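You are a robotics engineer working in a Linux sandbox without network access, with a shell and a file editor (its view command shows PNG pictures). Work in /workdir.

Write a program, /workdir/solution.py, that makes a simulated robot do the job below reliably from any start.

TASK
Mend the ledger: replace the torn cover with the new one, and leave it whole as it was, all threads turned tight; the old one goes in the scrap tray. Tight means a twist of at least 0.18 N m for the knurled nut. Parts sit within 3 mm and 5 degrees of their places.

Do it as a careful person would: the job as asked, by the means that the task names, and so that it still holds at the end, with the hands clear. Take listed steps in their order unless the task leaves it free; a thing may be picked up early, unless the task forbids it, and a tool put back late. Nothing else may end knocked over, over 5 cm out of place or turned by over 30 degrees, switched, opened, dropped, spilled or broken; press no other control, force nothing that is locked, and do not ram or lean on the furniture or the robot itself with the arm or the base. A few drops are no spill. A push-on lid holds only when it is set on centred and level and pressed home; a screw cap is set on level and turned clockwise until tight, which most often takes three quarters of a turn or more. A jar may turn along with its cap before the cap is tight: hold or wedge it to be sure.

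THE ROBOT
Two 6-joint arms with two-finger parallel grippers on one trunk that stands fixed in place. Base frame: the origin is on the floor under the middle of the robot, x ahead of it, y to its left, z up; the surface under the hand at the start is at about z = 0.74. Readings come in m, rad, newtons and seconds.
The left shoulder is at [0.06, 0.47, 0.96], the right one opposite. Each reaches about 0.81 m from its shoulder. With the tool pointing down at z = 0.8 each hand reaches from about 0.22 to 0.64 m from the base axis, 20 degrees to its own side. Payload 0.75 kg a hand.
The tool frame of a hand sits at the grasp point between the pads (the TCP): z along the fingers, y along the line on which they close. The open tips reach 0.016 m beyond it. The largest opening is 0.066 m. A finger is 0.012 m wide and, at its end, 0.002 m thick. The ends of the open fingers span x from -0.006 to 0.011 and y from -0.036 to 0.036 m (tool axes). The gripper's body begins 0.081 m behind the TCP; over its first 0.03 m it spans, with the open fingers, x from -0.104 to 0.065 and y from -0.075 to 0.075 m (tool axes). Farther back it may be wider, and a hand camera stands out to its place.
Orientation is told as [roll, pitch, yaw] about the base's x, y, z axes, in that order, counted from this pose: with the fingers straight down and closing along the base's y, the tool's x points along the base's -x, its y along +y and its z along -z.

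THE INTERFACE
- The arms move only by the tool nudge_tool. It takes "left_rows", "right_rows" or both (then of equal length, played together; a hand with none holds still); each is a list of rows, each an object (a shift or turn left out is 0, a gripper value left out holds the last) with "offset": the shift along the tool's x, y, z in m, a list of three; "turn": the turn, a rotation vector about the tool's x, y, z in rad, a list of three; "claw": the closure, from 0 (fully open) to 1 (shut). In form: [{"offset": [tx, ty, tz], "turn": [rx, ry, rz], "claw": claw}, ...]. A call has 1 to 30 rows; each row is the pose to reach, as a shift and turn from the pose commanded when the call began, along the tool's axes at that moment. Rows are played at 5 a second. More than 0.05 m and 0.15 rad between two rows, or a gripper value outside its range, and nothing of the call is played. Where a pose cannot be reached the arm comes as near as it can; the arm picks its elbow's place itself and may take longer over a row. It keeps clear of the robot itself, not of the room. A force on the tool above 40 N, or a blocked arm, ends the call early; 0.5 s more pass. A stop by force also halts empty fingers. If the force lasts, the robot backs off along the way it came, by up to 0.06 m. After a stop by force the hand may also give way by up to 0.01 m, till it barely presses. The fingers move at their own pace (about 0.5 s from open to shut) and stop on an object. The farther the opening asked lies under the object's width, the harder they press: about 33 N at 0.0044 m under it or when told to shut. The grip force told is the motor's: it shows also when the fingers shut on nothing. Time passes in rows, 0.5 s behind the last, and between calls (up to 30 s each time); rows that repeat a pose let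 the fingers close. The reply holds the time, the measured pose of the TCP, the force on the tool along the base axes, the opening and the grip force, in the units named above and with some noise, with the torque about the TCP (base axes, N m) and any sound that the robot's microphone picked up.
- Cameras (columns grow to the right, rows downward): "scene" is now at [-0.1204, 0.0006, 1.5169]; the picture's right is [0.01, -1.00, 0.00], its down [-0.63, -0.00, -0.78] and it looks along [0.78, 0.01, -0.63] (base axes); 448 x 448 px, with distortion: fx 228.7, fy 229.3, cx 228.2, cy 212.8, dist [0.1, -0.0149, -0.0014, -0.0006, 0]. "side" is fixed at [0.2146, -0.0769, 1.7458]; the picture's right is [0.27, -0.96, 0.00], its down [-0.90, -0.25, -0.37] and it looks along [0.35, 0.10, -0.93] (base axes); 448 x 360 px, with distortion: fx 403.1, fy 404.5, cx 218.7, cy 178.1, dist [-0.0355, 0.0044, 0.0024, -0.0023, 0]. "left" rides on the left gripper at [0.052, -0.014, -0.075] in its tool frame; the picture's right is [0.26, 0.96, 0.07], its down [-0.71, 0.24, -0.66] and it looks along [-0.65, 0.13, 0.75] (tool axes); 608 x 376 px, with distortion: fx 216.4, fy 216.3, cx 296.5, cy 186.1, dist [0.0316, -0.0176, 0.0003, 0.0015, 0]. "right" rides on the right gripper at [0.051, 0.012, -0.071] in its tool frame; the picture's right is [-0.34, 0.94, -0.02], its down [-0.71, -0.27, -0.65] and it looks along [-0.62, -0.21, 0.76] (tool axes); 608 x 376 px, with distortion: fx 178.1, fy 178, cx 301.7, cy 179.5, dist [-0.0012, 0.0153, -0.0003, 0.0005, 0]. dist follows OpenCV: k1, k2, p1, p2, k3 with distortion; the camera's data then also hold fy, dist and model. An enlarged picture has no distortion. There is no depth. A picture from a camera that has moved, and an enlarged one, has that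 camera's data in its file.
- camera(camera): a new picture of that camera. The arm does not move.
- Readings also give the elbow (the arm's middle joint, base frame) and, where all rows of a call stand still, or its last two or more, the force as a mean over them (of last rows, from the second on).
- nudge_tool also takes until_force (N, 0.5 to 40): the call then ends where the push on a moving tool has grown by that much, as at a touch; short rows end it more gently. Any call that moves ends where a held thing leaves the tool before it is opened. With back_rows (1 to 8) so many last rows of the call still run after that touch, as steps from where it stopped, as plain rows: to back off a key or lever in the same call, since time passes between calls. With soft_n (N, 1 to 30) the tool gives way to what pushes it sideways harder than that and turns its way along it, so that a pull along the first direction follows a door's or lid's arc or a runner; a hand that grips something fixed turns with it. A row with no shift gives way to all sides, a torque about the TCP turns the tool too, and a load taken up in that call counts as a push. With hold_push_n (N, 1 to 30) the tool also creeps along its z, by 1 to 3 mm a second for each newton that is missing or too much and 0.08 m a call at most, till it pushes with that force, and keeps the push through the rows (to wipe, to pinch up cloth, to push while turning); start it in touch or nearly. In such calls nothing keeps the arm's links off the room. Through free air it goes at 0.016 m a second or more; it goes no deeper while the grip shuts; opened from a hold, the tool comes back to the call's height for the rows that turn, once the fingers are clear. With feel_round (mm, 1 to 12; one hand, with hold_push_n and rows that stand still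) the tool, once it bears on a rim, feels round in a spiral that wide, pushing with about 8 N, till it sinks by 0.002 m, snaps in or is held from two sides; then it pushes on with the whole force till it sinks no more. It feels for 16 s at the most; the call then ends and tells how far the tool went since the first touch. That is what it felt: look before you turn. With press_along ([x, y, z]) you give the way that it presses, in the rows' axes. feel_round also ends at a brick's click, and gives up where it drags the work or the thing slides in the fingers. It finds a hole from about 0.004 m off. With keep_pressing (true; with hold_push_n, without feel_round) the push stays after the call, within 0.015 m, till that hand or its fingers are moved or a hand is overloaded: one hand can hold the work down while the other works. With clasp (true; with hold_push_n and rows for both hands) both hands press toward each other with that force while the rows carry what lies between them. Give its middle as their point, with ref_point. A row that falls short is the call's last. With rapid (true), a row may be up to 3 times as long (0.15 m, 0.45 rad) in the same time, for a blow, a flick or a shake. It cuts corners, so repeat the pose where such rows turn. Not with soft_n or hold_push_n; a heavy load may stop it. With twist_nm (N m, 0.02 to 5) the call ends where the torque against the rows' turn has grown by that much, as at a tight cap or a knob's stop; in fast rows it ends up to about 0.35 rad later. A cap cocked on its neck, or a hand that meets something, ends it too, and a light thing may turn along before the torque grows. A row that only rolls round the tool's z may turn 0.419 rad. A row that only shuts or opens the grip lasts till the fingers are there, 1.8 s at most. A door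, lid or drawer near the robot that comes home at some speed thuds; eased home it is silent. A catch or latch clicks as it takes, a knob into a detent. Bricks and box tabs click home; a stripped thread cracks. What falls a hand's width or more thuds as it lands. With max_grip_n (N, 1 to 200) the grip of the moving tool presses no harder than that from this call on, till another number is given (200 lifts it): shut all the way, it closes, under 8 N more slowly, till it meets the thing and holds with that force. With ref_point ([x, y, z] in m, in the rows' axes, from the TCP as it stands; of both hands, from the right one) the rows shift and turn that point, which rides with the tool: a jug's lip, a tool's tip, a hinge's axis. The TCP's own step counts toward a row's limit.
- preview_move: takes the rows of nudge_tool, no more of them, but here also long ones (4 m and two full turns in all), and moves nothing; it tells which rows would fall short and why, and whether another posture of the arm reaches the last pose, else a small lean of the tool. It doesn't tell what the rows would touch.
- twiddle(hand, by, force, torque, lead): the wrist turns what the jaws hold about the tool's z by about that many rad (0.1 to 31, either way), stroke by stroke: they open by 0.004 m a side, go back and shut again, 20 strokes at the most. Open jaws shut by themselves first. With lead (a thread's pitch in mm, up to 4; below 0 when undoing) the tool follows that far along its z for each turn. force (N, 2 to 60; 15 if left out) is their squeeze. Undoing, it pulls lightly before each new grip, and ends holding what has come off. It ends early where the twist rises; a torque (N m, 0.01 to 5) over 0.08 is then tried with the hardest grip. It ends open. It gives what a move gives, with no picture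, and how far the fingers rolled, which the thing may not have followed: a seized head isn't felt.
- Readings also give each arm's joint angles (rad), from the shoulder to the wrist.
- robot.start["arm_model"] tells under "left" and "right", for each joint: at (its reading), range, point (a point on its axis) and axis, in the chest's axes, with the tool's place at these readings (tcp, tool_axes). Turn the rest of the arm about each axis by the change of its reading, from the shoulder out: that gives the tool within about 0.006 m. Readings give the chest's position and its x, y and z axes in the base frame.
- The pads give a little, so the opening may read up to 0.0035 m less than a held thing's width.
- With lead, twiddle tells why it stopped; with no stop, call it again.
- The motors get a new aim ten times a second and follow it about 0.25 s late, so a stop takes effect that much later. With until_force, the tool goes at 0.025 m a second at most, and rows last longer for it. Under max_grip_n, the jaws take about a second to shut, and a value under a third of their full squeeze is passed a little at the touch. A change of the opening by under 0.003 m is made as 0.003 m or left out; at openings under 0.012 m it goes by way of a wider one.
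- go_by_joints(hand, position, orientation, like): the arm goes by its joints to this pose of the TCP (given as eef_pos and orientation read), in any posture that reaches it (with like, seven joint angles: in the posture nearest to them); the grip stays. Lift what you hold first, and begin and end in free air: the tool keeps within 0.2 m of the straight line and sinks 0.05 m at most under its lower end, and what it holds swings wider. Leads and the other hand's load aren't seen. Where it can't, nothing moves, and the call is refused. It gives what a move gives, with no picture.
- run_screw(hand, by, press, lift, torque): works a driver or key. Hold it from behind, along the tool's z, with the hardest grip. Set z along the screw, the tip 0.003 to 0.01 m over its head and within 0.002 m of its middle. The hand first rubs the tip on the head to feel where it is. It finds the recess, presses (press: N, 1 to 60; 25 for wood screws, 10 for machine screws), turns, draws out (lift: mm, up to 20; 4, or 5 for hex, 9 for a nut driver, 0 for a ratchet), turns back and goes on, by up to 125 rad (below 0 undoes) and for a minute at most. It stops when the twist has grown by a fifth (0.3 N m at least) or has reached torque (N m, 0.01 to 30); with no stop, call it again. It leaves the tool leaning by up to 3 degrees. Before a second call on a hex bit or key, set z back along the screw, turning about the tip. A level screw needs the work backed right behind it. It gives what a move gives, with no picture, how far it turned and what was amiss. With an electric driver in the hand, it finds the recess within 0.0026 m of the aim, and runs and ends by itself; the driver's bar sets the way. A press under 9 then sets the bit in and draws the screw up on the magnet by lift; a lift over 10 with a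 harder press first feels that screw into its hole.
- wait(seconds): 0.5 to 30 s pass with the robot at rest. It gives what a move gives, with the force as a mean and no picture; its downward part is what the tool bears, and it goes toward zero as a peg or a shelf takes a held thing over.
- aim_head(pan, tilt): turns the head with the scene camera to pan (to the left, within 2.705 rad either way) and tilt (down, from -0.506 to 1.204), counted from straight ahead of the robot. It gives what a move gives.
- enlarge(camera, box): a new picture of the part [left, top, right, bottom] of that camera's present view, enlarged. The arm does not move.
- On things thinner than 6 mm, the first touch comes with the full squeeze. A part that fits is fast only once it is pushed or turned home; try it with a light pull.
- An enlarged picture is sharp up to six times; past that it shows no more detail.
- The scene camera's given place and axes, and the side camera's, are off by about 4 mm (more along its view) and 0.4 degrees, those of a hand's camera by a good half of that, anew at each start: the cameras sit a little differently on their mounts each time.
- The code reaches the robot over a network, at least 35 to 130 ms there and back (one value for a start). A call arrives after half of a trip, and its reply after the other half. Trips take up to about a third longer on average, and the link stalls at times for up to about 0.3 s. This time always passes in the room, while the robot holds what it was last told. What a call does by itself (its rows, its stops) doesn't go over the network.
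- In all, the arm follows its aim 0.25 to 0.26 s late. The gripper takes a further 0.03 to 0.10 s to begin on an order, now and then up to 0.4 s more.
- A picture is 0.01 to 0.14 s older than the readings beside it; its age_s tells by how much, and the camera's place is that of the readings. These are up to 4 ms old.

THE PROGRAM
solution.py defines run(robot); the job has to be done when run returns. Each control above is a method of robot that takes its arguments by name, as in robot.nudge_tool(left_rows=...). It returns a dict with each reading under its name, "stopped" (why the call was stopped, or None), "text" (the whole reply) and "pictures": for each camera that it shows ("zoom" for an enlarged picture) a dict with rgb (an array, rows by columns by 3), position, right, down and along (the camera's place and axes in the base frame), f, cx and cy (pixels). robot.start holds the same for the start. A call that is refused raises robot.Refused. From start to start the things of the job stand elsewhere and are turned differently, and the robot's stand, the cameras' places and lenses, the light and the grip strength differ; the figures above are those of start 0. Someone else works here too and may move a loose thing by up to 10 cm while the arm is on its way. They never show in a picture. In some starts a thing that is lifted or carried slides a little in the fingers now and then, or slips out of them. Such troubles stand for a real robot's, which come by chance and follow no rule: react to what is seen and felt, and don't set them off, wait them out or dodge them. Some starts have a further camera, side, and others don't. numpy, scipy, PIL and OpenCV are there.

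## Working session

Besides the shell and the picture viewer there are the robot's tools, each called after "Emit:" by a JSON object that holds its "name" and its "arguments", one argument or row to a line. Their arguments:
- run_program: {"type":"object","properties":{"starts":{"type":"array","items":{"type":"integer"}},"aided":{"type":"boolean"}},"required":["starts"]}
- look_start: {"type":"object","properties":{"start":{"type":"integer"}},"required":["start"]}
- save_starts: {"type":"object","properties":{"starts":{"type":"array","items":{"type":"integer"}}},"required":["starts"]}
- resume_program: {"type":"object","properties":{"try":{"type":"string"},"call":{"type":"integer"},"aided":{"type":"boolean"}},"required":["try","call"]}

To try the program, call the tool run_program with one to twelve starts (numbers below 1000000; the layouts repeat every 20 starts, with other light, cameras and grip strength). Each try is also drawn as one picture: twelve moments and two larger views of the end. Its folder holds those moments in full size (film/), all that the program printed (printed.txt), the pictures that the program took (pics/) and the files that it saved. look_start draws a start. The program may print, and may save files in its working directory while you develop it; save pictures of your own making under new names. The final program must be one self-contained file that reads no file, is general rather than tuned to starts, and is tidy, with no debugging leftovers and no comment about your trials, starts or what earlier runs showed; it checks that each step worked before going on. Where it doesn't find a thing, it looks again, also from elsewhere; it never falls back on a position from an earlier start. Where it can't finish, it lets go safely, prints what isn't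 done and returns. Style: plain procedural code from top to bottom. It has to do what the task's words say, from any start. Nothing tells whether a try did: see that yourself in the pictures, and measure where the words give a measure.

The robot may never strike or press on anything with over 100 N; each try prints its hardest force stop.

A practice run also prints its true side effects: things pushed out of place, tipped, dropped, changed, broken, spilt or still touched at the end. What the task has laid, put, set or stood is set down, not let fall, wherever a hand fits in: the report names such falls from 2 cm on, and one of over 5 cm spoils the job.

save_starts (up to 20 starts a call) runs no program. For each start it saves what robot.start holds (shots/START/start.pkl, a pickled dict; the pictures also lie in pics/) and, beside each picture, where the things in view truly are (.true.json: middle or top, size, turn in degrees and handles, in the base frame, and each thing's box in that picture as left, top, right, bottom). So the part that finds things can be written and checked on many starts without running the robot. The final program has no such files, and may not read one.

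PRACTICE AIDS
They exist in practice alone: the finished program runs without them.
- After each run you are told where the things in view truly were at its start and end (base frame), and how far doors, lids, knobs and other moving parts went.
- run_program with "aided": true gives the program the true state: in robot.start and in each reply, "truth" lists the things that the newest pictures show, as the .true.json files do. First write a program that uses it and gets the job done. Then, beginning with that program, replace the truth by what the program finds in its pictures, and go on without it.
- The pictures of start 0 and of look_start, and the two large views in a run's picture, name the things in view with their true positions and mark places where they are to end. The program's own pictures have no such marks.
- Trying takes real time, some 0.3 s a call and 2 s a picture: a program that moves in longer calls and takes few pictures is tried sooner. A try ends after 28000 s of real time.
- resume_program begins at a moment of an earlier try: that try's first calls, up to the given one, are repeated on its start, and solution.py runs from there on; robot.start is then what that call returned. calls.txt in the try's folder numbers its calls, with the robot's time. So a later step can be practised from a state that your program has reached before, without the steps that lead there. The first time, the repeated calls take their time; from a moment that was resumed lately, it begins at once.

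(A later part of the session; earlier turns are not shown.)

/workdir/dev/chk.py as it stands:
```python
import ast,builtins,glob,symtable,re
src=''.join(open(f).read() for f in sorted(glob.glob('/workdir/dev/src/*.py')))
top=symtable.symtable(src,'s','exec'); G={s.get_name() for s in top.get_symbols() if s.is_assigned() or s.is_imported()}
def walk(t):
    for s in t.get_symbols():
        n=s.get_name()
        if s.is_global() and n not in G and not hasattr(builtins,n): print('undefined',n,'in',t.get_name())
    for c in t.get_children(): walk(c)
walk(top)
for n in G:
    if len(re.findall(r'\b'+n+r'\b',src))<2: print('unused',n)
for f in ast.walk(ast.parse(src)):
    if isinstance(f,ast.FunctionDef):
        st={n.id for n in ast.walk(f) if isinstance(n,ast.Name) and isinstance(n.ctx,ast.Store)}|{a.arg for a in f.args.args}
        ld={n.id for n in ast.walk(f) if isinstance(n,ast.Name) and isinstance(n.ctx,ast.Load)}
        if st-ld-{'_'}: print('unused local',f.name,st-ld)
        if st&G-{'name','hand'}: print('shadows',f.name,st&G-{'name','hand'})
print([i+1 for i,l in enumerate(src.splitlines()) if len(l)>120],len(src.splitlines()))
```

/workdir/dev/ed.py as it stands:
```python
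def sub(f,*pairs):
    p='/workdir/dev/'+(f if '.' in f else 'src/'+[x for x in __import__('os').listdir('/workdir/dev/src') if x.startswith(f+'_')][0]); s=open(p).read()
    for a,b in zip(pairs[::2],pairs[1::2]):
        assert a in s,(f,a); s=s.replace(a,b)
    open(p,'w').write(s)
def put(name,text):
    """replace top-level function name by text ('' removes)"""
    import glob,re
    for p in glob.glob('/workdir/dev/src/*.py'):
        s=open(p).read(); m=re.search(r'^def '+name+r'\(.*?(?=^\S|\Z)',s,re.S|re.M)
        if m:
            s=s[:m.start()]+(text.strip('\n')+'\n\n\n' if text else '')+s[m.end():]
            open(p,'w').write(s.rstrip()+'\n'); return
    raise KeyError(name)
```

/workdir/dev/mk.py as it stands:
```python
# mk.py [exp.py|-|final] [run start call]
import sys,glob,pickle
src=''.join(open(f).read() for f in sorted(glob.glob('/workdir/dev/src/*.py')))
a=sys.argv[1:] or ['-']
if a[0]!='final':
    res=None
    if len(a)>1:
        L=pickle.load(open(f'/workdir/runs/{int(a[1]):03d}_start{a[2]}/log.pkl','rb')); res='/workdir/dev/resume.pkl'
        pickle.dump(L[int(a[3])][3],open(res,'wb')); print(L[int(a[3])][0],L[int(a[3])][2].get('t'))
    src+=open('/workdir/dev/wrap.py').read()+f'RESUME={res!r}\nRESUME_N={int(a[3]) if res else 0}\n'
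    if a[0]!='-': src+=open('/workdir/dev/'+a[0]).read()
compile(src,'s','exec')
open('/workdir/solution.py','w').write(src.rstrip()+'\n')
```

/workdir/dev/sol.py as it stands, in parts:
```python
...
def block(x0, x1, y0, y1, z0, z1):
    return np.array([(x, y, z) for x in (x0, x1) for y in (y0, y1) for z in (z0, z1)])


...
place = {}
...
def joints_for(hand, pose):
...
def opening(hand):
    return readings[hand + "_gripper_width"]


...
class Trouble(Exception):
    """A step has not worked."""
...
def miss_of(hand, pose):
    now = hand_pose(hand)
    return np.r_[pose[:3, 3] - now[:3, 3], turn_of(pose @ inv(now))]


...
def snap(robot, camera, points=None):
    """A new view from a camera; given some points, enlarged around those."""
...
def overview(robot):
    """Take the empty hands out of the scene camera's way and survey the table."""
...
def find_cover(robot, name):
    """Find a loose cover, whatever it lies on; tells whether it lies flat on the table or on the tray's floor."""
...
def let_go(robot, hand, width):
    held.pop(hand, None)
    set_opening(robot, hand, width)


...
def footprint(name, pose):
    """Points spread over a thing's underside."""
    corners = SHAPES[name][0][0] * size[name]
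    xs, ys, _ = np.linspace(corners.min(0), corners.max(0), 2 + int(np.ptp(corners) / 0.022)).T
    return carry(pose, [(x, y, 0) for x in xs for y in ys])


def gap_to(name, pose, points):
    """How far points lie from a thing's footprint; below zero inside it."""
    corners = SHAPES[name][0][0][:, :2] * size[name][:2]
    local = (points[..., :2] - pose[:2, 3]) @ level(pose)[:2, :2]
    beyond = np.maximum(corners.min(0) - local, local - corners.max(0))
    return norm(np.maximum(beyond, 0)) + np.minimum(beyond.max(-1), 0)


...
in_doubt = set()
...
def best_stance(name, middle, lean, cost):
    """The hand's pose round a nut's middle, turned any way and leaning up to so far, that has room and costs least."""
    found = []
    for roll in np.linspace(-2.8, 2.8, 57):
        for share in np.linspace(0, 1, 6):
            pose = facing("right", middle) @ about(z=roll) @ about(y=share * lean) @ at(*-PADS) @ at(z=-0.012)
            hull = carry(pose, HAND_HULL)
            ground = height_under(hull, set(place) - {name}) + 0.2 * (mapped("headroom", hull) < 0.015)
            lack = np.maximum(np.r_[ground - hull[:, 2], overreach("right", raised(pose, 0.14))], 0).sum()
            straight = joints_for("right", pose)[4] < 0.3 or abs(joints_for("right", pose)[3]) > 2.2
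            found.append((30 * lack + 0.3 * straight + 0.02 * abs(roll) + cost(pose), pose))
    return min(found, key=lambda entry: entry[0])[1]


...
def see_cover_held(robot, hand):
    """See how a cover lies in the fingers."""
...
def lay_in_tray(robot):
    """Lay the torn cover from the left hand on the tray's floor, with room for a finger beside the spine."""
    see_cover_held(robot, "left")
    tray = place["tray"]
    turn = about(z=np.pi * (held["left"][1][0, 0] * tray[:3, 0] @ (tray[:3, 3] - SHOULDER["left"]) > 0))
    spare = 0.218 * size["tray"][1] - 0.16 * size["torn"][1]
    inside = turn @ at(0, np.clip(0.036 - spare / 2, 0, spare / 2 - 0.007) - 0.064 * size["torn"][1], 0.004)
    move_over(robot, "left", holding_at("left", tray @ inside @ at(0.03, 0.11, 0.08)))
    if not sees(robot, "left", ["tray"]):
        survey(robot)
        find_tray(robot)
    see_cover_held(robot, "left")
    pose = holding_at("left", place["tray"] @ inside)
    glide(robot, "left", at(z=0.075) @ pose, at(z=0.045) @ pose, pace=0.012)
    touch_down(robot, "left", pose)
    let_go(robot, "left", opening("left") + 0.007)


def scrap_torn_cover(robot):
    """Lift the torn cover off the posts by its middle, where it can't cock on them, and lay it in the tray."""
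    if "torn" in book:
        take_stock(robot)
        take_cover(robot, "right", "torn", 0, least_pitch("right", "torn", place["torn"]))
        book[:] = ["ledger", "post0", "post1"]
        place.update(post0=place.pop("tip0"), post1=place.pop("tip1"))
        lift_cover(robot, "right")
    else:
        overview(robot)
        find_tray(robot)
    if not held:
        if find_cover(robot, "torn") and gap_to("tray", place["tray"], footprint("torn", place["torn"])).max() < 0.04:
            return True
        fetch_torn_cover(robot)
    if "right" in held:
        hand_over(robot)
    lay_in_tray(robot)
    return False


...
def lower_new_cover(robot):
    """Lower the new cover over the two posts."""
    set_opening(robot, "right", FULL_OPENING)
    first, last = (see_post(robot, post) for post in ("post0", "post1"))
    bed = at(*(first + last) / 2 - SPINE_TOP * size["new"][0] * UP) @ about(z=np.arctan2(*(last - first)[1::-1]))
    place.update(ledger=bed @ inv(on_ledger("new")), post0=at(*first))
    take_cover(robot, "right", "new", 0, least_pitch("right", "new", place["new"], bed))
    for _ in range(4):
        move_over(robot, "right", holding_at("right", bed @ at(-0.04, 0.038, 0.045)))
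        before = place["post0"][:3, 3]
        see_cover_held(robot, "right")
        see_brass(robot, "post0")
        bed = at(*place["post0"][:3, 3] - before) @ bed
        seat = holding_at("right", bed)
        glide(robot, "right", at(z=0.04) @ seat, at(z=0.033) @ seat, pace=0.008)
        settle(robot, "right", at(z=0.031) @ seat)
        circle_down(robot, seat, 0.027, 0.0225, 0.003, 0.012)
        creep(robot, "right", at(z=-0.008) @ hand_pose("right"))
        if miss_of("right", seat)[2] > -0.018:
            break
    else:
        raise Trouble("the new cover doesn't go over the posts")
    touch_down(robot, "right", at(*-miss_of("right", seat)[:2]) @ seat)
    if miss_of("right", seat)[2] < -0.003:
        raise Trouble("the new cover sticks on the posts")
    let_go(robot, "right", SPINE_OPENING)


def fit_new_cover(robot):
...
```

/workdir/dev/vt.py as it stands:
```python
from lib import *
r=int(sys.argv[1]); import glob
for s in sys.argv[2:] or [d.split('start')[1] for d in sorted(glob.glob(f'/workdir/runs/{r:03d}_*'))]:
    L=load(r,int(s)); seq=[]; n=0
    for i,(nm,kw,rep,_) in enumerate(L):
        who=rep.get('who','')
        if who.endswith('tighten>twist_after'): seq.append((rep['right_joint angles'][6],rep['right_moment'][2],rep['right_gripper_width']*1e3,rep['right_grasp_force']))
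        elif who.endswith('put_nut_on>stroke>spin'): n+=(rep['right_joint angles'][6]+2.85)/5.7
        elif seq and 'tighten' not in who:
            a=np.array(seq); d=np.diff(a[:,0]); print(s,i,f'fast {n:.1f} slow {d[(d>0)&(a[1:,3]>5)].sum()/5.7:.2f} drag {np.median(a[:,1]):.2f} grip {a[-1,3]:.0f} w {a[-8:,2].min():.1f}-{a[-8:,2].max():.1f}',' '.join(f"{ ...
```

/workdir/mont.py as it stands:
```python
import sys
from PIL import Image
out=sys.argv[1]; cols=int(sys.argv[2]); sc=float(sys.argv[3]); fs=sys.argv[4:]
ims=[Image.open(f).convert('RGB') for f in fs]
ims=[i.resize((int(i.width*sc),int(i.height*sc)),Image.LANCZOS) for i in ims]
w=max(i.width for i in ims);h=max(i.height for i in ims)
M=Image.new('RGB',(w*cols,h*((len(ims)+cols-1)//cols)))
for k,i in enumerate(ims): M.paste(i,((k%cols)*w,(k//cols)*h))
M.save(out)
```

Emit:
{"name": "run_program", "arguments": {
  "starts": [73],
  "aided": true
}}

```text
start 73: the program ran to its end; ended at 6 s after 7 calls; force stops 0; side effects: none; picture: runs/050_start73/film.png
truly, at the start (base frame, m): back board middle [0.421, -0.034, 0.772], turned -76.0 degrees; page section middle [0.422, -0.035, 0.752], turned -76.0 degrees; page section middle [0.422, -0.035, 0.761], turned -76.0 degrees; page section middle [0.422, -0.035, 0.77], turned -76.0 degrees; new cover middle [0.56, -0.306, 0.752], turned -76.0 degrees; knurled nut middle [0.376, -0.11, 0.798], turned -76.0 degrees; knurled nut middle [0.497, -0.081, 0.799], turned 78.0 degrees; torn cover middle [0.421, -0.034, 0.783], turned -76.0 degrees; scrap tray top [0.407, 0.254, 0.747], turned -88.0 degrees; scrap tray middle [0.407, 0.254, 0.76], turned -88.0 degrees; leaflet middle [0.73, 0.048, 0.873], turned -87.0 degrees
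truly, at the end (base frame, m): back board middle [0.421, -0.034, 0.772], turned -76.0 degrees; page section middle [0.422, -0.035, 0.752], turned -76.0 degrees; page section middle [0.422, -0.035, 0.761], turned -76.0 degrees; page section middle [0.422, -0.035, 0.77], turned -76.0 degrees; new cover middle [0.56, -0.306, 0.752], turned -76.0 degrees; knurled nut middle [0.376, -0.11, 0.798], turned -76.0 degrees; knurled nut middle [0.497, -0.081, 0.799], turned 78.0 degrees; torn cover middle [0.421, -0.034, 0.783], turned -76.0 degrees; scrap tray top [0.407, 0.254, 0.747], turned -88.0 degrees; guide card middle [0.289, 0.517, 0.793], turned -115.0 degrees; guide card middle [0.304, 0.547, 0.793], turned -115.0 degrees; guide card middle [0.318, 0.577, 0.793], turned -115.0 degrees; guide card middle [0.332, 0.607, 0.793], turned -115.0 degrees; guide card middle [0.346, 0.638, 0.793], turned -115.0 degrees; guide stand middle [0.332, 0.608, 0.756], turned -115.0 degrees; guide card middle [0.36, 0.668, 0.793], turned -115.0 degrees
IndexError('list index out of range')
```

```bash
cd /workdir/dev && cat > x12.py <<'E'
def experiment(robot):
    overview(robot)
    snap(robot,'scene',np.array([.73,.048,.873])+block(-.02,.02,-.19,.19,-.13,.13))
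E
python mk.py x12.py
```

```text
(no output)
```

Emit:
{"name": "resume_program", "arguments": {
  "try": "050_start73",
  "call": 3,
  "aided": true
}}

```text
start 73: the program ran to its end; ended at 8 s after 7 calls; force stops 0; side effects: none; picture: runs/051_start73/film.png
truly, at the start (base frame, m): back board middle [0.421, -0.034, 0.772], turned -76.0 degrees; page section middle [0.422, -0.035, 0.752], turned -76.0 degrees; page section middle [0.422, -0.035, 0.761], turned -76.0 degrees; page section middle [0.422, -0.035, 0.77], turned -76.0 degrees; new cover middle [0.56, -0.306, 0.752], turned -76.0 degrees; knurled nut middle [0.376, -0.11, 0.798], turned -76.0 degrees; knurled nut middle [0.497, -0.081, 0.799], turned 78.0 degrees; torn cover middle [0.421, -0.034, 0.783], turned -76.0 degrees; scrap tray top [0.407, 0.254, 0.747], turned -88.0 degrees; scrap tray middle [0.407, 0.254, 0.76], turned -88.0 degrees; leaflet middle [0.73, 0.048, 0.873], turned -87.0 degrees
truly, at the end (base frame, m): back board middle [0.421, -0.034, 0.772], turned -76.0 degrees; page section middle [0.422, -0.035, 0.752], turned -76.0 degrees; page section middle [0.422, -0.035, 0.761], turned -76.0 degrees; page section middle [0.422, -0.035, 0.77], turned -76.0 degrees; new cover middle [0.56, -0.306, 0.752], turned -76.0 degrees; knurled nut middle [0.376, -0.11, 0.798], turned -76.0 degrees; knurled nut middle [0.497, -0.081, 0.799], turned 78.0 degrees; torn cover middle [0.421, -0.034, 0.783], turned -76.0 degrees; scrap tray top [0.407, 0.254, 0.747], turned -88.0 degrees; guide card middle [0.289, 0.517, 0.793], turned -115.0 degrees; guide card middle [0.304, 0.547, 0.793], turned -115.0 degrees; guide card middle [0.318, 0.577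, 0.793], turned -115.0 degrees; guide card middle [0.332, 0.607, 0.793], turned -115.0 degrees; guide card middle [0.346, 0.638, 0.793], turned -115.0 degrees; guide stand middle [0.332, 0.608, 0.756], turned -115.0 degrees; guide card middle [0.36, 0.668, 0.793], turned -115.0 degrees
```

```bash
cd /workdir && d=$(ls -d runs/051*); f=$(ls $d/pics/*.png | tail -1); python mont.py pics/a.png 1 2.0 $f
```

```text
(no output)
```

View /workdir/pics/a.png

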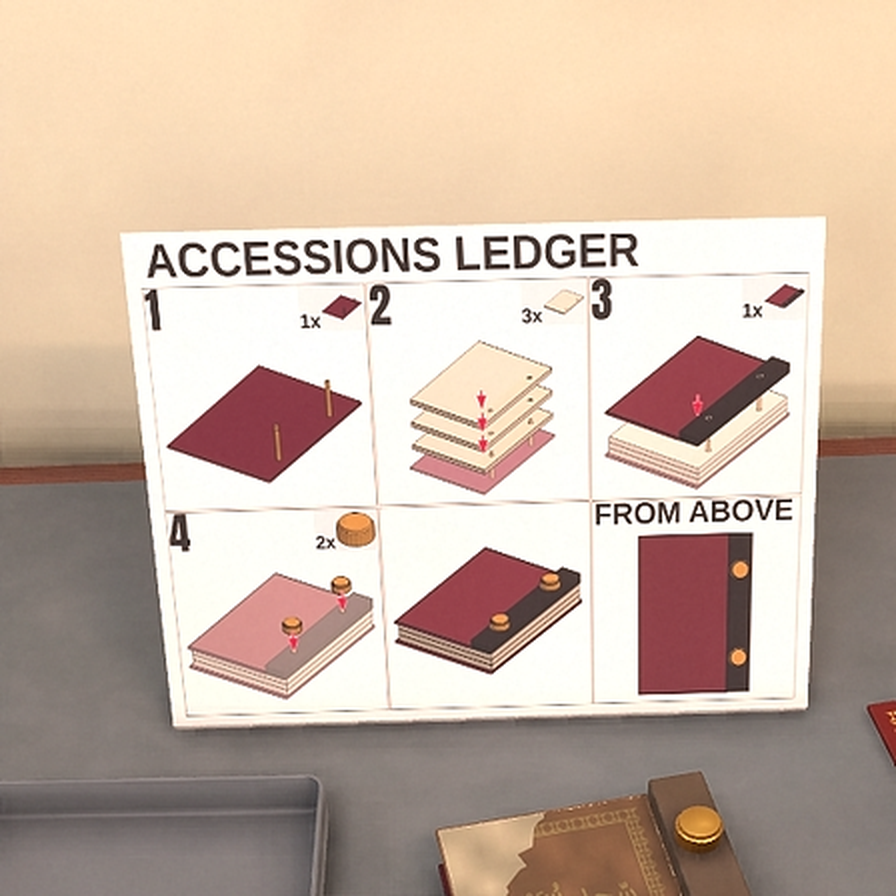

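```bash
cd /workdir/dev && python - <<'E'
from ed import *
sub('jj','''            straight = joints_for("right", pose)[4] < 0.3 or abs(joints_for("right", pose)[3]) > 2.2
            found.append((30 * lack + 0.3 * straight + 0.02 * abs(roll) + cost(pose), pose))
''','''            _, _, elbow, swing, wrist, _ = joints_for("right", pose)
            awkward = 0.3 * (wrist < 0.3 or abs(swing) > 2.2) + 10 * max(elbow - 2.48, 0)
            found.append((30 * lack + awkward + 0.02 * abs(roll) + cost(pose), pose))
''')
sub('k','''    if miss_of("right", seat)[2] < -0.003:
        raise Trouble("the new cover sticks on the posts")
''','''    if miss_of("right", seat)[2] < -0.003:
        see_cover_held(robot, "right")
        if place["new"][2, 3] - bed[2, 3] > 0.003:
            raise Trouble("the new cover sticks on the posts")
''','''    """Lay the torn cover from the left hand on the tray's floor, with room for a finger beside the spine."""
''','''    """Lay the torn cover from the left hand on the tray's floor, with room for a finger beside the spine."""
    in_doubt.add("torn")
''','''    let_go(robot, "left", opening("left") + 0.007)
''','''    let_go(robot, "left", opening("left") + 0.007)
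    in_doubt.discard("torn")
''','''        if find_cover(robot, "torn") and gap_to("tray", place["tray"], footprint("torn", place["torn"])).max() < 0.04:
            return True
''','''        laid = find_cover(robot, "torn") and "torn" not in in_doubt
        if laid and gap_to("tray", place["tray"], footprint("torn", place["torn"])).max() < 0.04:
            return True
        in_doubt.discard("torn")
''')
E
python chk.py; python mk.py -; rm -rf ../runs/0{2,3}*/pics ../runs/04[0-4]*/pics
```

```text
unused run
[] 1929
```

Emit:
{"name": "run_program", "arguments": {
  "starts": [80,81,82,83,84,85,86,87,88,89],
  "aided": true
}}

```text
start 80: the program ran to its end; ended at 1261 s after 894 calls; force stops 0; side effects: none; picture: runs/052_start80/film.png
truly, at the start (base frame, m): back board middle [0.547, -0.125, 0.772], turned -79.0 degrees; page section middle [0.547, -0.127, 0.751], turned -79.0 degrees; page section middle [0.547, -0.126, 0.76], turned -79.0 degrees; page section middle [0.547, -0.126, 0.77], turned -79.0 degrees; new cover middle [0.577, -0.276, 0.748], turned -85.0 degrees; knurled nut middle [0.495, -0.201, 0.801], turned -79.0 degrees; knurled nut middle [0.623, -0.177, 0.802], turned -144.0 degrees; torn cover middle [0.547, -0.124, 0.783], turned -79.0 degrees; scrap tray top [0.544, 0.266, 0.743], turned -95.0 degrees; scrap tray middle [0.544, 0.266, 0.756], turned -95.0 degrees; partition middle [0.657, -0.697, 0.825], turned -90.0 degrees
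truly, at the end (base frame, m): back board middle [0.548, -0.127, 0.769], turned -79.0 degrees; page section middle [0.549, -0.128, 0.749], turned -79.0 degrees; page section middle [0.549, -0.128, 0.758], turned -79.0 degrees; page section middle [0.549, -0.128, 0.767], turned -79.0 degrees; new cover middle [0.549, -0.126, 0.781], turned -79.0 degrees; knurled nut middle [0.496, -0.204, 0.797], turned -116.0 degrees; knurled nut middle [0.624, -0.18, 0.797], turned 177.0 degrees; torn cover middle [0.545, 0.252, 0.752], turned 86.0 degrees; scrap tray top [0.544, 0.266, 0.743], turned -95.0 degrees; guide card middle [0.465, 0.54, 0.795], turned -90.0 degrees; guide card middle [0.465, 0.578, 0.795], turned -90.0 degrees; guide card middle [0.465, 0.615, 0.795], turned -90.0 degrees; guide card middle [0.465, 0.653, 0.795], turned -90.0 degrees; guide card middle [0.465, 0.69, 0.795], turned -90.0 degrees; guide stand middle [0.465, 0.654, 0.753], turned -90.0 degrees; guide card middle [0.465, 0.728, 0.795], turned -90.0 degrees

start 81: the program ran to its end; ended at 1335 s after 963 calls; force stops 0; side effects: none; picture: runs/052_start81/film.png
truly, at the start (base frame, m): back board middle [0.448, -0.148, 0.781], turned -113.0 degrees; page section middle [0.448, -0.15, 0.76], turned -113.0 degrees; page section middle [0.448, -0.15, 0.77], turned -113.0 degrees; page section middle [0.448, -0.149, 0.779], turned -113.0 degrees; new cover middle [0.499, -0.337, 0.757], turned -84.0 degrees; knurled nut middle [0.361, -0.184, 0.812], turned -163.0 degrees; knurled nut middle [0.483, -0.236, 0.813], turned 130.0 degrees; torn cover middle [0.448, -0.148, 0.793], turned -113.0 degrees; scrap tray top [0.491, 0.244, 0.752], turned -102.0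 degrees; scrap tray middle [0.491, 0.244, 0.766], turned -102.0 degrees; partition middle [0.477, -0.712, 0.831], turned -96.0 degrees; partition middle [0.523, -0.718, 0.831], turned -96.0 degrees
truly, at the end (base frame, m): back board middle [0.438, -0.161, 0.779], turned -113.0 degrees; page section middle [0.437, -0.162, 0.758], turned -113.0 degrees; page section middle [0.437, -0.162, 0.767], turned -113.0 degrees; page section middle [0.437, -0.162, 0.777], turned -113.0 degrees; new cover middle [0.438, -0.161, 0.79], turned -113.0 degrees; knurled nut middle [0.35, -0.198, 0.807], turned 168.0 degrees; knurled nut middle [0.473, -0.249, 0.807], turned 84.0 degrees; torn cover middle [0.491, 0.238, 0.761], turned 78.0 degrees; scrap tray top [0.491, 0.244, 0.752], turned -102.0 degrees; guide card middle [0.426, 0.557, 0.798], turned -96.0 degrees; guide card middle [0.43, 0.591, 0.798], turned -96.0 degrees; guide card middle [0.433, 0.624, 0.798], turned -96.0 degrees; guide card middle [0.437, 0.657, 0.798], turned -96.0 degrees; guide card middle [0.441, 0.69, 0.798], turned -96.0 degrees; partition middle [0.477, -0.712, 0.831], turned -96.0 degrees; guide stand middle [0.437, 0.658, 0.761], turned -96.0 degrees

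start 82: the program ran to its end; ended at 1128 s after 823 calls; force stops 0; side effects: none; picture: runs/052_start82/film.png
truly, at the start (base frame, m): back board middle [0.519, -0.246, 0.779], turned -79.0 degrees; page section middle [0.519, -0.248, 0.759], turned -79.0 degrees; page section middle [0.519, -0.248, 0.769], turned -79.0 degrees; page section middle [0.519, -0.248, 0.778], turned -79.0 degrees; new cover middle [0.616, -0.31, 0.755], turned -102.0 degrees; knurled nut middle [0.469, -0.321, 0.806], turned -79.0 degrees; knurled nut middle [0.593, -0.297, 0.807], turned 30.0 degrees; torn cover middle [0.519, -0.246, 0.79], turned -79.0 degrees; scrap tray top [0.484, 0.165, 0.751], turned -66.0 degrees; scrap tray middle [0.484, 0.165, 0.765], turned -66.0 degrees; partition middle [0.626, -0.646, 0.831], turned -89.0 degrees; grooved shelf middle [0.45, -0.675, 0.767], turned -102.0 degrees; partition middle [0.673, -0.645, 0.831], turned -89.0 degrees
truly, at the end (base frame, m): back board middle [0.499, -0.254, 0.775], turned -89.0 degrees; page section middle [0.498, -0.255, 0.755], turned -88.0 degrees; page section middle [0.498, -0.255, 0.764], turned -88.0 degrees; page section middle [0.498, -0.255, 0.774], turned -88.0 degrees; new cover middle [0.499, -0.254, 0.786], turned -89.0 degrees; knurled nut middle [0.437, -0.32, 0.802], turned -92.0 degrees; knurled nut middle [0.563, -0.317, 0.802], turned -8.0 degrees; torn cover middle [0.489, 0.153, 0.759], turned 114.0 degrees; scrap tray top [0.484, 0.165, 0.751], turned -66.0 degrees; guide card middle [0.405, 0.602, 0.796], turned -89.0 degrees; guide card middle [0.404, 0.636, 0.796], turned -89.0 degrees; guide card middle [0.403, 0.669, 0.796], turned -89.0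 degrees; guide card middle [0.403, 0.702, 0.796], turned -89.0 degrees; guide card middle [0.402, 0.736, 0.796], turned -89.0 degrees; guide stand middle [0.403, 0.704, 0.759], turned -89.0 degrees; grooved shelf middle [0.45, -0.675, 0.767], turned -102.0 degrees

start 83: the program ran to its end; ended at 1237 s after 840 calls; force stops 0; side effects: none; picture: runs/052_start83/film.png
truly, at the start (base frame, m): back board middle [0.493, -0.123, 0.775], turned -76.0 degrees; page section middle [0.494, -0.125, 0.754], turned -76.0 degrees; page section middle [0.494, -0.125, 0.763], turned -76.0 degrees; new cover middle [0.497, -0.22, 0.749], turned -69.0 degrees; knurled nut middle [0.446, -0.203, 0.802], turned -76.0 degrees; knurled nut middle [0.573, -0.172, 0.802], turned -76.0 degrees; torn cover middle [0.493, -0.123, 0.786], turned -76.0 degrees; scrap tray top [0.462, 0.215, 0.745], turned -71.0 degrees; scrap tray middle [0.462, 0.215, 0.758], turned -71.0 degrees
truly, at the end (base frame, m): back board middle [0.495, -0.125, 0.771], turned -77.0 degrees; page section middle [0.496, -0.127, 0.75], turned -77.0 degrees; page section middle [0.496, -0.127, 0.759], turned -77.0 degrees; page section middle [0.496, -0.126, 0.769], turned -77.0 degrees; new cover middle [0.494, -0.125, 0.782], turned -77.0 degrees; knurled nut middle [0.447, -0.205, 0.798], turned 147.0 degrees; knurled nut middle [0.574, -0.175, 0.798], turned 147.0 degrees; torn cover middle [0.462, 0.204, 0.753], turned 109.0 degrees; scrap tray top [0.462, 0.215, 0.745], turned -71.0 degrees; guide card middle [0.332, 0.578, 0.794], turned -84.0 degrees; guide card middle [0.328, 0.613, 0.794], turned -84.0 degrees; guide card middle [0.324, 0.649, 0.794], turned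 -84.0 degrees; guide card middle [0.32, 0.685, 0.794], turned -84.0 degrees; guide card middle [0.316, 0.72, 0.794], turned -84.0 degrees; guide stand middle [0.32, 0.686, 0.754], turned -84.0 degrees; guide card middle [0.312, 0.756, 0.794], turned -84.0 degrees

start 84: the program ran to its end; ended at 1248 s after 899 calls; force stops 0; side effects: none; picture: runs/052_start84/film.png
truly, at the start (base frame, m): back board middle [0.414, -0.066, 0.775], turned -82.0 degrees; page section middle [0.415, -0.067, 0.756], turned -82.0 degrees; page section middle [0.415, -0.067, 0.765], turned -82.0 degrees; new cover middle [0.452, -0.14, 0.751], turned -73.0 degrees; knurled nut middle [0.362, -0.135, 0.803], turned -74.0 degrees; knurled nut middle [0.483, -0.119, 0.803], turned -148.0 degrees; torn cover middle [0.414, -0.066, 0.786], turned -82.0 degrees; scrap tray top [0.434, 0.426, 0.748], turned -62.0 degrees; scrap tray middle [0.434, 0.426, 0.762], turned -62.0 degrees; leaflet middle [0.747, 0.131, 0.876], turned -86.0 degrees
truly, at the end (base frame, m): back board middle [0.417, -0.064, 0.771], turned -83.0 degrees; page section middle [0.416, -0.065, 0.752], turned -83.0 degrees; page section middle [0.417, -0.065, 0.761], turned -83.0 degrees; page section middle [0.417, -0.065, 0.77], turned -83.0 degrees; new cover middle [0.418, -0.064, 0.782], turned -82.0 degrees; knurled nut middle [0.364, -0.133, 0.797], turned 141.0 degrees; knurled nut middle [0.486, -0.118, 0.797], turned 73.0 degrees; torn cover middle [0.424, 0.411, 0.756], turned 119.0 degrees; scrap tray top [0.434, 0.426, 0.748], turned -62.0 degrees; guide card middle [0.32, 0.692, 0.795], turned -84.0 degrees; guide card middle [0.316, 0.726, 0.795], turned -84.0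 degrees; scrap tray middle [0.434, 0.426, 0.762], turned -62.0 degrees; guide card middle [0.313, 0.761, 0.795], turned -84.0 degrees; grooved shelf middle [0.469, -0.602, 0.764], turned -82.0 degrees; guide card middle [0.309, 0.795, 0.795], turned -84.0 degrees; guide stand middle [0.309, 0.797, 0.756], turned -84.0 degrees

start 85: the program ran to its end; ended at 1414 s after 1009 calls; force stops 0; side effects: none; picture: runs/052_start85/film.png
truly, at the start (base frame, m): back board middle [0.462, -0.11, 0.765], turned -84.0 degrees; page section middle [0.462, -0.111, 0.744], turned -84.0 degrees; page section middle [0.462, -0.111, 0.754], turned -84.0 degrees; page section middle [0.462, -0.111, 0.763], turned -84.0 degrees; new cover middle [0.495, -0.151, 0.74], turned -89.0 degrees; knurled nut middle [0.405, -0.181, 0.794], turned 179.0 degrees; knurled nut middle [0.532, -0.168, 0.792], turned -84.0 degrees; torn cover middle [0.462, -0.11, 0.776], turned -84.0 degrees; scrap tray top [0.462, 0.22, 0.736], turned -72.0 degrees; scrap tray middle [0.462, 0.22, 0.75], turned -72.0 degrees; leaflet middle [0.81, 0.137, 0.86], turned -89.0 degrees
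truly, at the end (base frame, m): back board middle [0.461, -0.109, 0.761], turned -83.0 degrees; page section middle [0.461, -0.11, 0.74], turned -83.0 degrees; page section middle [0.461, -0.11, 0.75], turned -83.0 degrees; page section middle [0.461, -0.11, 0.759], turned -83.0 degrees; new cover middle [0.461, -0.11, 0.772], turned -83.0 degrees; knurled nut middle [0.405, -0.181, 0.788], turned 109.0 degrees; knurled nut middle [0.532, -0.166, 0.788], turned -150.0 degrees; torn cover middle [0.464, 0.213, 0.744], turned 108.0 degrees; scrap tray top [0.462, 0.22, 0.736], turned -72.0 degrees; guide card middle [0.356, 0.624, 0.786], turned -84.0 degrees; guide card middle [0.352, 0.661, 0.786], turned -84.0 degrees; guide card middle [0.348, 0.698, 0.786], turned -84.0 degrees; guide card middle [0.345, 0.734, 0.786], turned -84.0 degrees; guide card middle [0.341, 0.771, 0.786], turned -84.0 degrees; guide stand middle [0.345, 0.736, 0.745], turned -84.0 degrees; guide card middle [0.337, 0.808, 0.786], turned -84.0 degrees

start 86: the program ran to its end; ended at 1327 s after 931 calls; force stops 0; side effects: none; picture: runs/052_start86/film.png
truly, at the start (base frame, m): back board middle [0.437, -0.03, 0.778], turned -74.0 degrees; page section middle [0.438, -0.032, 0.758], turned -74.0 degrees; page section middle [0.438, -0.032, 0.767], turned -74.0 degrees; new cover middle [0.434, -0.175, 0.755], turned -75.0 degrees; knurled nut middle [0.395, -0.107, 0.807], turned -34.0 degrees; knurled nut middle [0.514, -0.073, 0.806], turned 74.0 degrees; torn cover middle [0.437, -0.03, 0.789], turned -74.0 degrees; scrap tray top [0.567, 0.321, 0.751], turned -100.0 degrees; scrap tray middle [0.567, 0.321, 0.764], turned -100.0 degrees
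truly, at the end (base frame, m): back board middle [0.441, -0.031, 0.776], turned -74.0 degrees; page section middle [0.44, -0.033, 0.756], turned -74.0 degrees; page section middle [0.44, -0.033, 0.765], turned -74.0 degrees; page section middle [0.441, -0.033, 0.774], turned -74.0 degrees; new cover middle [0.44, -0.032, 0.786], turned -74.0 degrees; knurled nut middle [0.398, -0.109, 0.802], turned -87.0 degrees; knurled nut middle [0.517, -0.075, 0.802], turned -51.0 degrees; torn cover middle [0.565, 0.314, 0.759], turned 80.0 degrees; scrap tray top [0.567, 0.321, 0.751], turned -100.0 degrees; guide card middle [0.445, 0.643, 0.804], turned -95.0 degrees; partition middle [0.527, -0.61, 0.829], turned -95.0 degrees; guide card middle [0.448, 0.682, 0.804], turned -95.0 degrees; grooved shelf middle [0.352, -0.702, 0.768], turned -102.0 degrees; guide card middle [0.451, 0.721, 0.804], turned -95.0 degrees; partition middle [0.572, -0.615, 0.829], turned -95.0 degrees; partition middle [0.516, -0.742, 0.829], turned -96.0 degrees

start 87: the program ran to its end; ended at 1165 s after 838 calls; force stops 0; side effects: none; picture: runs/052_start87/film.png
truly, at the start (base frame, m): back board middle [0.436, -0.129, 0.759], turned -78.0 degrees; page section middle [0.437, -0.131, 0.739], turned -78.0 degrees; page section middle [0.437, -0.131, 0.748], turned -78.0 degrees; page section middle [0.437, -0.131, 0.757], turned -78.0 degrees; new cover middle [0.456, -0.306, 0.738], turned -81.0 degrees; knurled nut middle [0.387, -0.206, 0.787], turned -146.0 degrees; knurled nut middle [0.512, -0.179, 0.786], turned 20.0 degrees; torn cover middle [0.436, -0.129, 0.77], turned -78.0 degrees; scrap tray top [0.489, 0.216, 0.734], turned -89.0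 degrees; scrap tray middle [0.489, 0.216, 0.746], turned -89.0 degrees; leaflet middle [0.782, -0.236, 0.863], turned -91.0 degrees
truly, at the end (base frame, m): back board middle [0.433, -0.143, 0.759], turned -81.0 degrees; page section middle [0.433, -0.145, 0.739], turned -82.0 degrees; page section middle [0.434, -0.145, 0.748], turned -82.0 degrees; page section middle [0.434, -0.145, 0.757], turned -82.0 degrees; new cover middle [0.432, -0.143, 0.77], turned -81.0 degrees; knurled nut middle [0.379, -0.217, 0.786], turned -163.0 degrees; knurled nut middle [0.506, -0.198, 0.786], turned -76.0 degrees; torn cover middle [0.491, 0.203, 0.742], turned 91.0 degrees; scrap tray top [0.489, 0.216, 0.734], turned -89.0 degrees; guide card middle [0.419, 0.542, 0.786], turned -93.0 degrees; guide card middle [0.416, 0.504, 0.786], turned -93.0 degrees; guide card middle [0.414, 0.466, 0.786], turned -93.0 degrees; guide card middle [0.421, 0.579, 0.786], turned -93.0 degrees; guide card middle [0.423, 0.617, 0.786], turned -93.0 degrees; guide card middle [0.426, 0.655, 0.786], turned -93.0 degrees; guide stand middle [0.421, 0.579, 0.744], turned -93.0 degrees

start 88: the program ran to its end; ended at 1120 s after 805 calls; force stops 0; side effects: none; picture: runs/052_start88/film.png
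truly, at the start (base frame, m): back board middle [0.427, -0.06, 0.763], turned -82.0 degrees; page section middle [0.428, -0.062, 0.743], turned -82.0 degrees; page section middle [0.428, -0.062, 0.752], turned -82.0 degrees; page section middle [0.428, -0.061, 0.761], turned -82.0 degrees; new cover middle [0.532, -0.136, 0.739], turned -73.0 degrees; knurled nut middle [0.372, -0.134, 0.793], turned -82.0 degrees; knurled nut middle [0.502, -0.115, 0.794], turned 54.0 degrees; torn cover middle [0.427, -0.059, 0.775], turned -82.0 degrees; scrap tray top [0.417, 0.276, 0.734], turned -77.0 degrees; scrap tray middle [0.417, 0.276, 0.746], turned -77.0 degrees; partition middle [0.573, -0.565, 0.812], turned -87.0 degrees
truly, at the end (base frame, m): back board middle [0.431, -0.063, 0.76], turned -82.0 degrees; page section middle [0.43, -0.064, 0.739], turned -82.0 degrees; page section middle [0.43, -0.064, 0.748], turned -82.0 degrees; page section middle [0.43, -0.064, 0.758], turned -82.0 degrees; new cover middle [0.431, -0.063, 0.771], turned -82.0 degrees; knurled nut middle [0.375, -0.138, 0.787], turned 112.0 degrees; knurled nut middle [0.505, -0.12, 0.787], turned -132.0 degrees; torn cover middle [0.421, 0.26, 0.742], turned 104.0 degrees; scrap tray top [0.417, 0.276, 0.734], turned -77.0 degrees; guide card middle [0.305, 0.67, 0.783], turned -87.0 degrees; guide card middle [0.303, 0.706, 0.783], turned -87.0 degrees; guide card middle [0.301, 0.742, 0.783], turned -87.0 degrees; grooved shelf middle [0.416, -0.647, 0.751], turned -87.0 degrees; partition middle [0.573, -0.565, 0.812], turned -87.0 degrees; guide card middle [0.299, 0.777, 0.783], turned -87.0 degrees; guide stand middle [0.299, 0.779, 0.743], turned -87.0 degrees

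start 89: the program ran to its end; ended at 1151 s after 804 calls; force stops 0; side effects: none; picture: runs/052_start89/film.png
truly, at the start (base frame, m): back board middle [0.47, -0.127, 0.763], turned -96.0 degrees; page section middle [0.47, -0.128, 0.744], turned -96.0 degrees; page section middle [0.47, -0.128, 0.753], turned -96.0 degrees; page section middle [0.47, -0.128, 0.761], turned -96.0 degrees; new cover middle [0.445, -0.33, 0.743], turned -79.0 degrees; knurled nut middle [0.403, -0.183, 0.789], turned -96.0 degrees; knurled nut middle [0.525, -0.195, 0.789], turned -96.0 degrees; torn cover middle [0.47, -0.127, 0.774], turned -96.0 degrees; scrap tray top [0.535, 0.224, 0.739], turned -70.0 degrees; scrap tray middle [0.535, 0.224, 0.752], turned -70.0 degrees; partition middle [0.629, -0.638, 0.818], turned -89.0 degrees
truly, at the end (base frame, m): back board middle [0.459, -0.134, 0.763], turned -100.0 degrees; page section middle [0.458, -0.136, 0.744], turned -100.0 degrees; page section middle [0.458, -0.136, 0.753], turned -100.0 degrees; page section middle [0.459, -0.136, 0.761], turned -100.0 degrees; new cover middle [0.46, -0.134, 0.774], turned -100.0 degrees; knurled nut middle [0.387, -0.185, 0.789], turned 109.0 degrees; knurled nut middle [0.508, -0.207, 0.789], turned 119.0 degrees; torn cover middle [0.536, 0.221, 0.747], turned 110.0 degrees; scrap tray top [0.535, 0.224, 0.739], turned -70.0 degrees; guide card middle [0.412, 0.599, 0.793], turned -89.0 degrees; guide card middle [0.412, 0.638, 0.793], turned -89.0 degrees; guide card middle [0.411, 0.677, 0.793], turned -89.0 degrees; guide card middle [0.41, 0.716, 0.793], turned -89.0 degrees; guide card middle [0.409, 0.755, 0.793], turned -89.0 degrees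; guide stand middle [0.41, 0.716, 0.749], turned -89.0 degrees; grooved shelf middle [0.45, -0.712, 0.754], turned -98.0 degrees
```

```bash
cd /workdir/dev && cat mk.py && cat s.sh && ./s.sh 52 | head -120
```

```text
# mk.py [exp.py|-|final] [run start call]
import sys,glob,pickle
src=''.join(open(f).read() for f in sorted(glob.glob('/workdir/dev/src/*.py')))
a=sys.argv[1:] or ['-']
if a[0]!='final':
    res=None
    if len(a)>1:
        L=pickle.load(open(f'/workdir/runs/{int(a[1]):03d}_start{a[2]}/log.pkl','rb')); res='/workdir/dev/resume.pkl'
        pickle.dump(L[int(a[3])][3],open(res,'wb')); print(L[int(a[3])][0],L[int(a[3])][2].get('t'))
    src+=open('/workdir/dev/wrap.py').read()+f'RESUME={res!r}\nRESUME_N={int(a[3]) if res else 0}\n'
    if a[0]!='-': src+=open('/workdir/dev/'+a[0]).read()
compile(src,'s','exec')
open('/workdir/solution.py','w').write(src.rstrip()+'\n')
#!/bin/bash
# s.sh run [starts]: short summary
r=$(printf %03d $1); shift
for d in $(if [ $# = 0 ]; then ls -d /workdir/runs/${r}_*; else for s in $@; do echo /workdir/runs/${r}_start$s; done; fi); do echo -n "== ${d##*start}: "
grep -E 'STEP (shift|slide|turn|recover|fetch)|STOP|END|TROU|EXC' $d/dbg.txt | grep -v injected | sed -E 's/ t[0-9]+ / /; s/STEP ([a-z]+).*/\1/; s/STOP row ([0-9]+) \(right hand\): the torque grew.*/tw\1/; s/STOP row ([0-9]+).*left the tool.*/lost\1/; s/STOP row.*force on.*/FORCE/; s/TROUBLE.*>([a-z_]+>[a-z_]+>[a-z_]+)$/T:\1/' | cut -c1-200 | tr '\n' '|'; echo; done
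== 80: 95 slide|117 shift|634 lost7|634 T:move_over>glide>note_command|645 recover|847 shift|857 lost13|857 T:shift_ledger>glide>note_command|868 shift|894 END real 1247 cpu 70|
== 81: 90 slide|287 lost10|287 T:lift_cover>glide>note_command|298 fetch|963 END real 1432 cpu 55|
== 82: 90 slide|113 shift|823 END real 1101 cpu 49|
== 83: 95 slide|813 shift|840 END real 1188 cpu 56|
== 84: 95 slide|119 slide|873 shift|899 END real 1298 cpu 82|
== 85: 90 shift|116 slide|140 shift|520 tw10|983 shift|1009 END real 1440 cpu 89|
== 86: 90 slide|113 shift|388 T:park>withdraw>glide|457 lost8|457 T:move_over>glide>note_command|468 recover|906 shift|931 END real 1326 cpu 80|
== 87: 234 lost7|234 T:move_over>glide>note_command|246 recover|261 turn|287 recover|838 END real 1101 cpu 61|
== 88: 90 slide|99 lost15|99 T:slide_new_cover>glide>note_command|113 slide|137 slide|779 shift|805 END real 1103 cpu 86|
== 89: 804 END real 1092 cpu 46|
```

```bash
cd /workdir/dev && python vt.py 52 | head -80
```

```text
80 612 fast 4.0 slow 2.13 drag 0.13 grip 33 w 27.0-27.0 15 19 19 19 +15 +15 +22 +26 24 33 33 26 41 46
80 837 fast 4.0 slow 2.14 drag 0.13 grip 33 w 27.2-27.2 7 12 11 10 18 20 16 +14 +18 +15 +11 +20 +43 51
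81 684 fast 4.0 slow 3.35 drag 0.15 grip 32 w 27.4-27.8 +11 +10 +10 +23 28 31 27 18 32 34 26 31 46 41
81 949 fast 4.0 slow 3.39 drag 0.13 grip 33 w 27.4-27.8 +9 +12 +13 +14 +14 +11 +17 +13 +10 +14 +19 +35 50 47
82 616 fast 4.0 slow 2.12 drag 0.14 grip 33 w 26.0-26.0 21 19 14 14 18 +21 17 23 27 17 16 22 +39 52
82 809 fast 4.0 slow 2.12 drag 0.13 grip 33 w 25.8-25.8 11 7 10 7 18 17 14 +17 +17 +12 +14 +31 44 46
83 602 fast 4.0 slow 2.47 drag 0.09 grip 29 w 26.9-26.9 +5 +8 +7 +5 +6 +3 +9 +4 +5 +13 +17 +31 36 43
83 803 fast 4.0 slow 2.48 drag 0.12 grip 29 w 27.0-27.0 +11 +6 +9 +13 +8 +10 +7 +5 +8 +12 +28 31 48 44
84 655 fast 4.0 slow 2.52 drag 0.11 grip 33 w 25.0-25.0 +9 +10 +9 +10 +8 +6 +9 +14 +16 +32 40 27 38 38
84 863 fast 4.0 slow 2.52 drag 0.13 grip 33 w 25.0-25.0 +13 +13 +10 +12 +8 +13 +10 +10 +14 +23 36 34 34 45
85 774 fast 1.3 slow 4.88 drag 0.14 grip 32 w 26.6-26.6 6 16 5 13 25 20 23 24 27 27 35 36 33 38
85 973 fast 4.0 slow 2.23 drag 0.15 grip 33 w 26.3-26.3 21 19 19 +15 +15 +13 +20 +11 +14 +16 +27 36 40 51
86 672 fast 4.0 slow 2.24 drag 0.13 grip 33 w 25.5-25.5 17 20 22 +12 +21 +15 +20 +14 +11 +17 +22 +33 45 49
86 896 fast 4.0 slow 2.31 drag 0.15 grip 33 w 25.5-25.5 18 +22 +19 +17 +9 +7 +12 +12 +15 +10 +21 +36 43 56
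87 627 fast 4.0 slow 2.28 drag 0.14 grip 33 w 26.2-26.5 28 28 8 14 9 +13 +14 +16 +22 21 28 39 35 36
87 824 fast 4.0 slow 2.10 drag 0.14 grip 34 w 26.0-26.2 10 5 17 18 17 +13 +15 +21 26 27 29 32 39 42
88 604 fast 4.0 slow 1.50 drag 0.14 grip 33 w 27.0-27.0 +9 +6 +7 +6 +8 +8 +9 +12 +19 +24 27 33 44 48
88 769 fast 4.0 slow 1.56 drag 0.15 grip 31 w 27.0-27.3 +19 +15 +16 +10 +12 +12 +8 +10 +8 +13 +23 +21 +44 61
89 572 fast 4.0 slow 2.48 drag 0.12 grip 33 w 25.3-25.3 +9 +6 +5 +9 +7 +9 +12 +23 25 19 24 34 35 47
89 790 fast 4.0 slow 2.53 drag 0.12 grip 33 w 25.0-25.2 +6 +6 +12 +11 +13 +15 +11 +12 +27 28 33 33 40 50
```

```bash
cd /workdir/dev && python mk.py final && python chk.py; wc /workdir/solution.py; grep -nE "open\(|pickle|truth|dbg|imwrite|\.save\(" /workdir/solution.py; cp /workdir/solution.py /workdir/dev/final_v1.py; head -60 /workdir/solution.py
```

```text
unused run
[] 1929
 1929 10559 86000 /workdir/solution.py
408:# What separates a reading from the truth, each at its likely extent: the arm's footing (6),
"""Mend the ledger: swap its torn cover for the new one and screw it shut again.

Poses are 4 x 4 matrices in the base frame. The frame of a cover and of the
ledger lies under the middle of the spine, with x along the spine, y toward the
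free edge of the board and z up.
"""
import cv2
import numpy as np
from scipy.linalg import expm
from scipy.optimize import least_squares
from scipy.spatial.transform import Rotation

UP = np.array([0.0, 0.0, 1.0])


# ---------------------------------------------------------------- geometry

def pose_of(shift=(0, 0, 0), turn=(0, 0, 0)):
    pose = np.eye(4)
    pose[:3, :3] = cv2.Rodrigues(np.array(turn, float))[0]
    pose[:3, 3] = shift
    return pose


def at(x=0.0, y=0.0, z=0.0):
    return pose_of((x, y, z))


def about(x=0.0, y=0.0, z=0.0):
    return pose_of(turn=(x, y, z))


def inv(pose):
    return np.linalg.inv(pose)


def norm(vectors):
    return np.linalg.norm(vectors, axis=-1)


def unit(vectors):
    return vectors / (norm(vectors)[..., None] + 1e-12)


def carry(pose, points):
    return np.asarray(points) @ pose[:3, :3].T + pose[:3, 3]


def turn_of(pose):
    return Rotation.from_matrix(pose[:3, :3]).as_rotvec()


def yaw_of(pose):
    return np.arctan2(pose[1, 0], pose[0, 0])


def tilt_of(pose):
    return np.arccos(np.clip(pose[2, 2], -1, 1))
```

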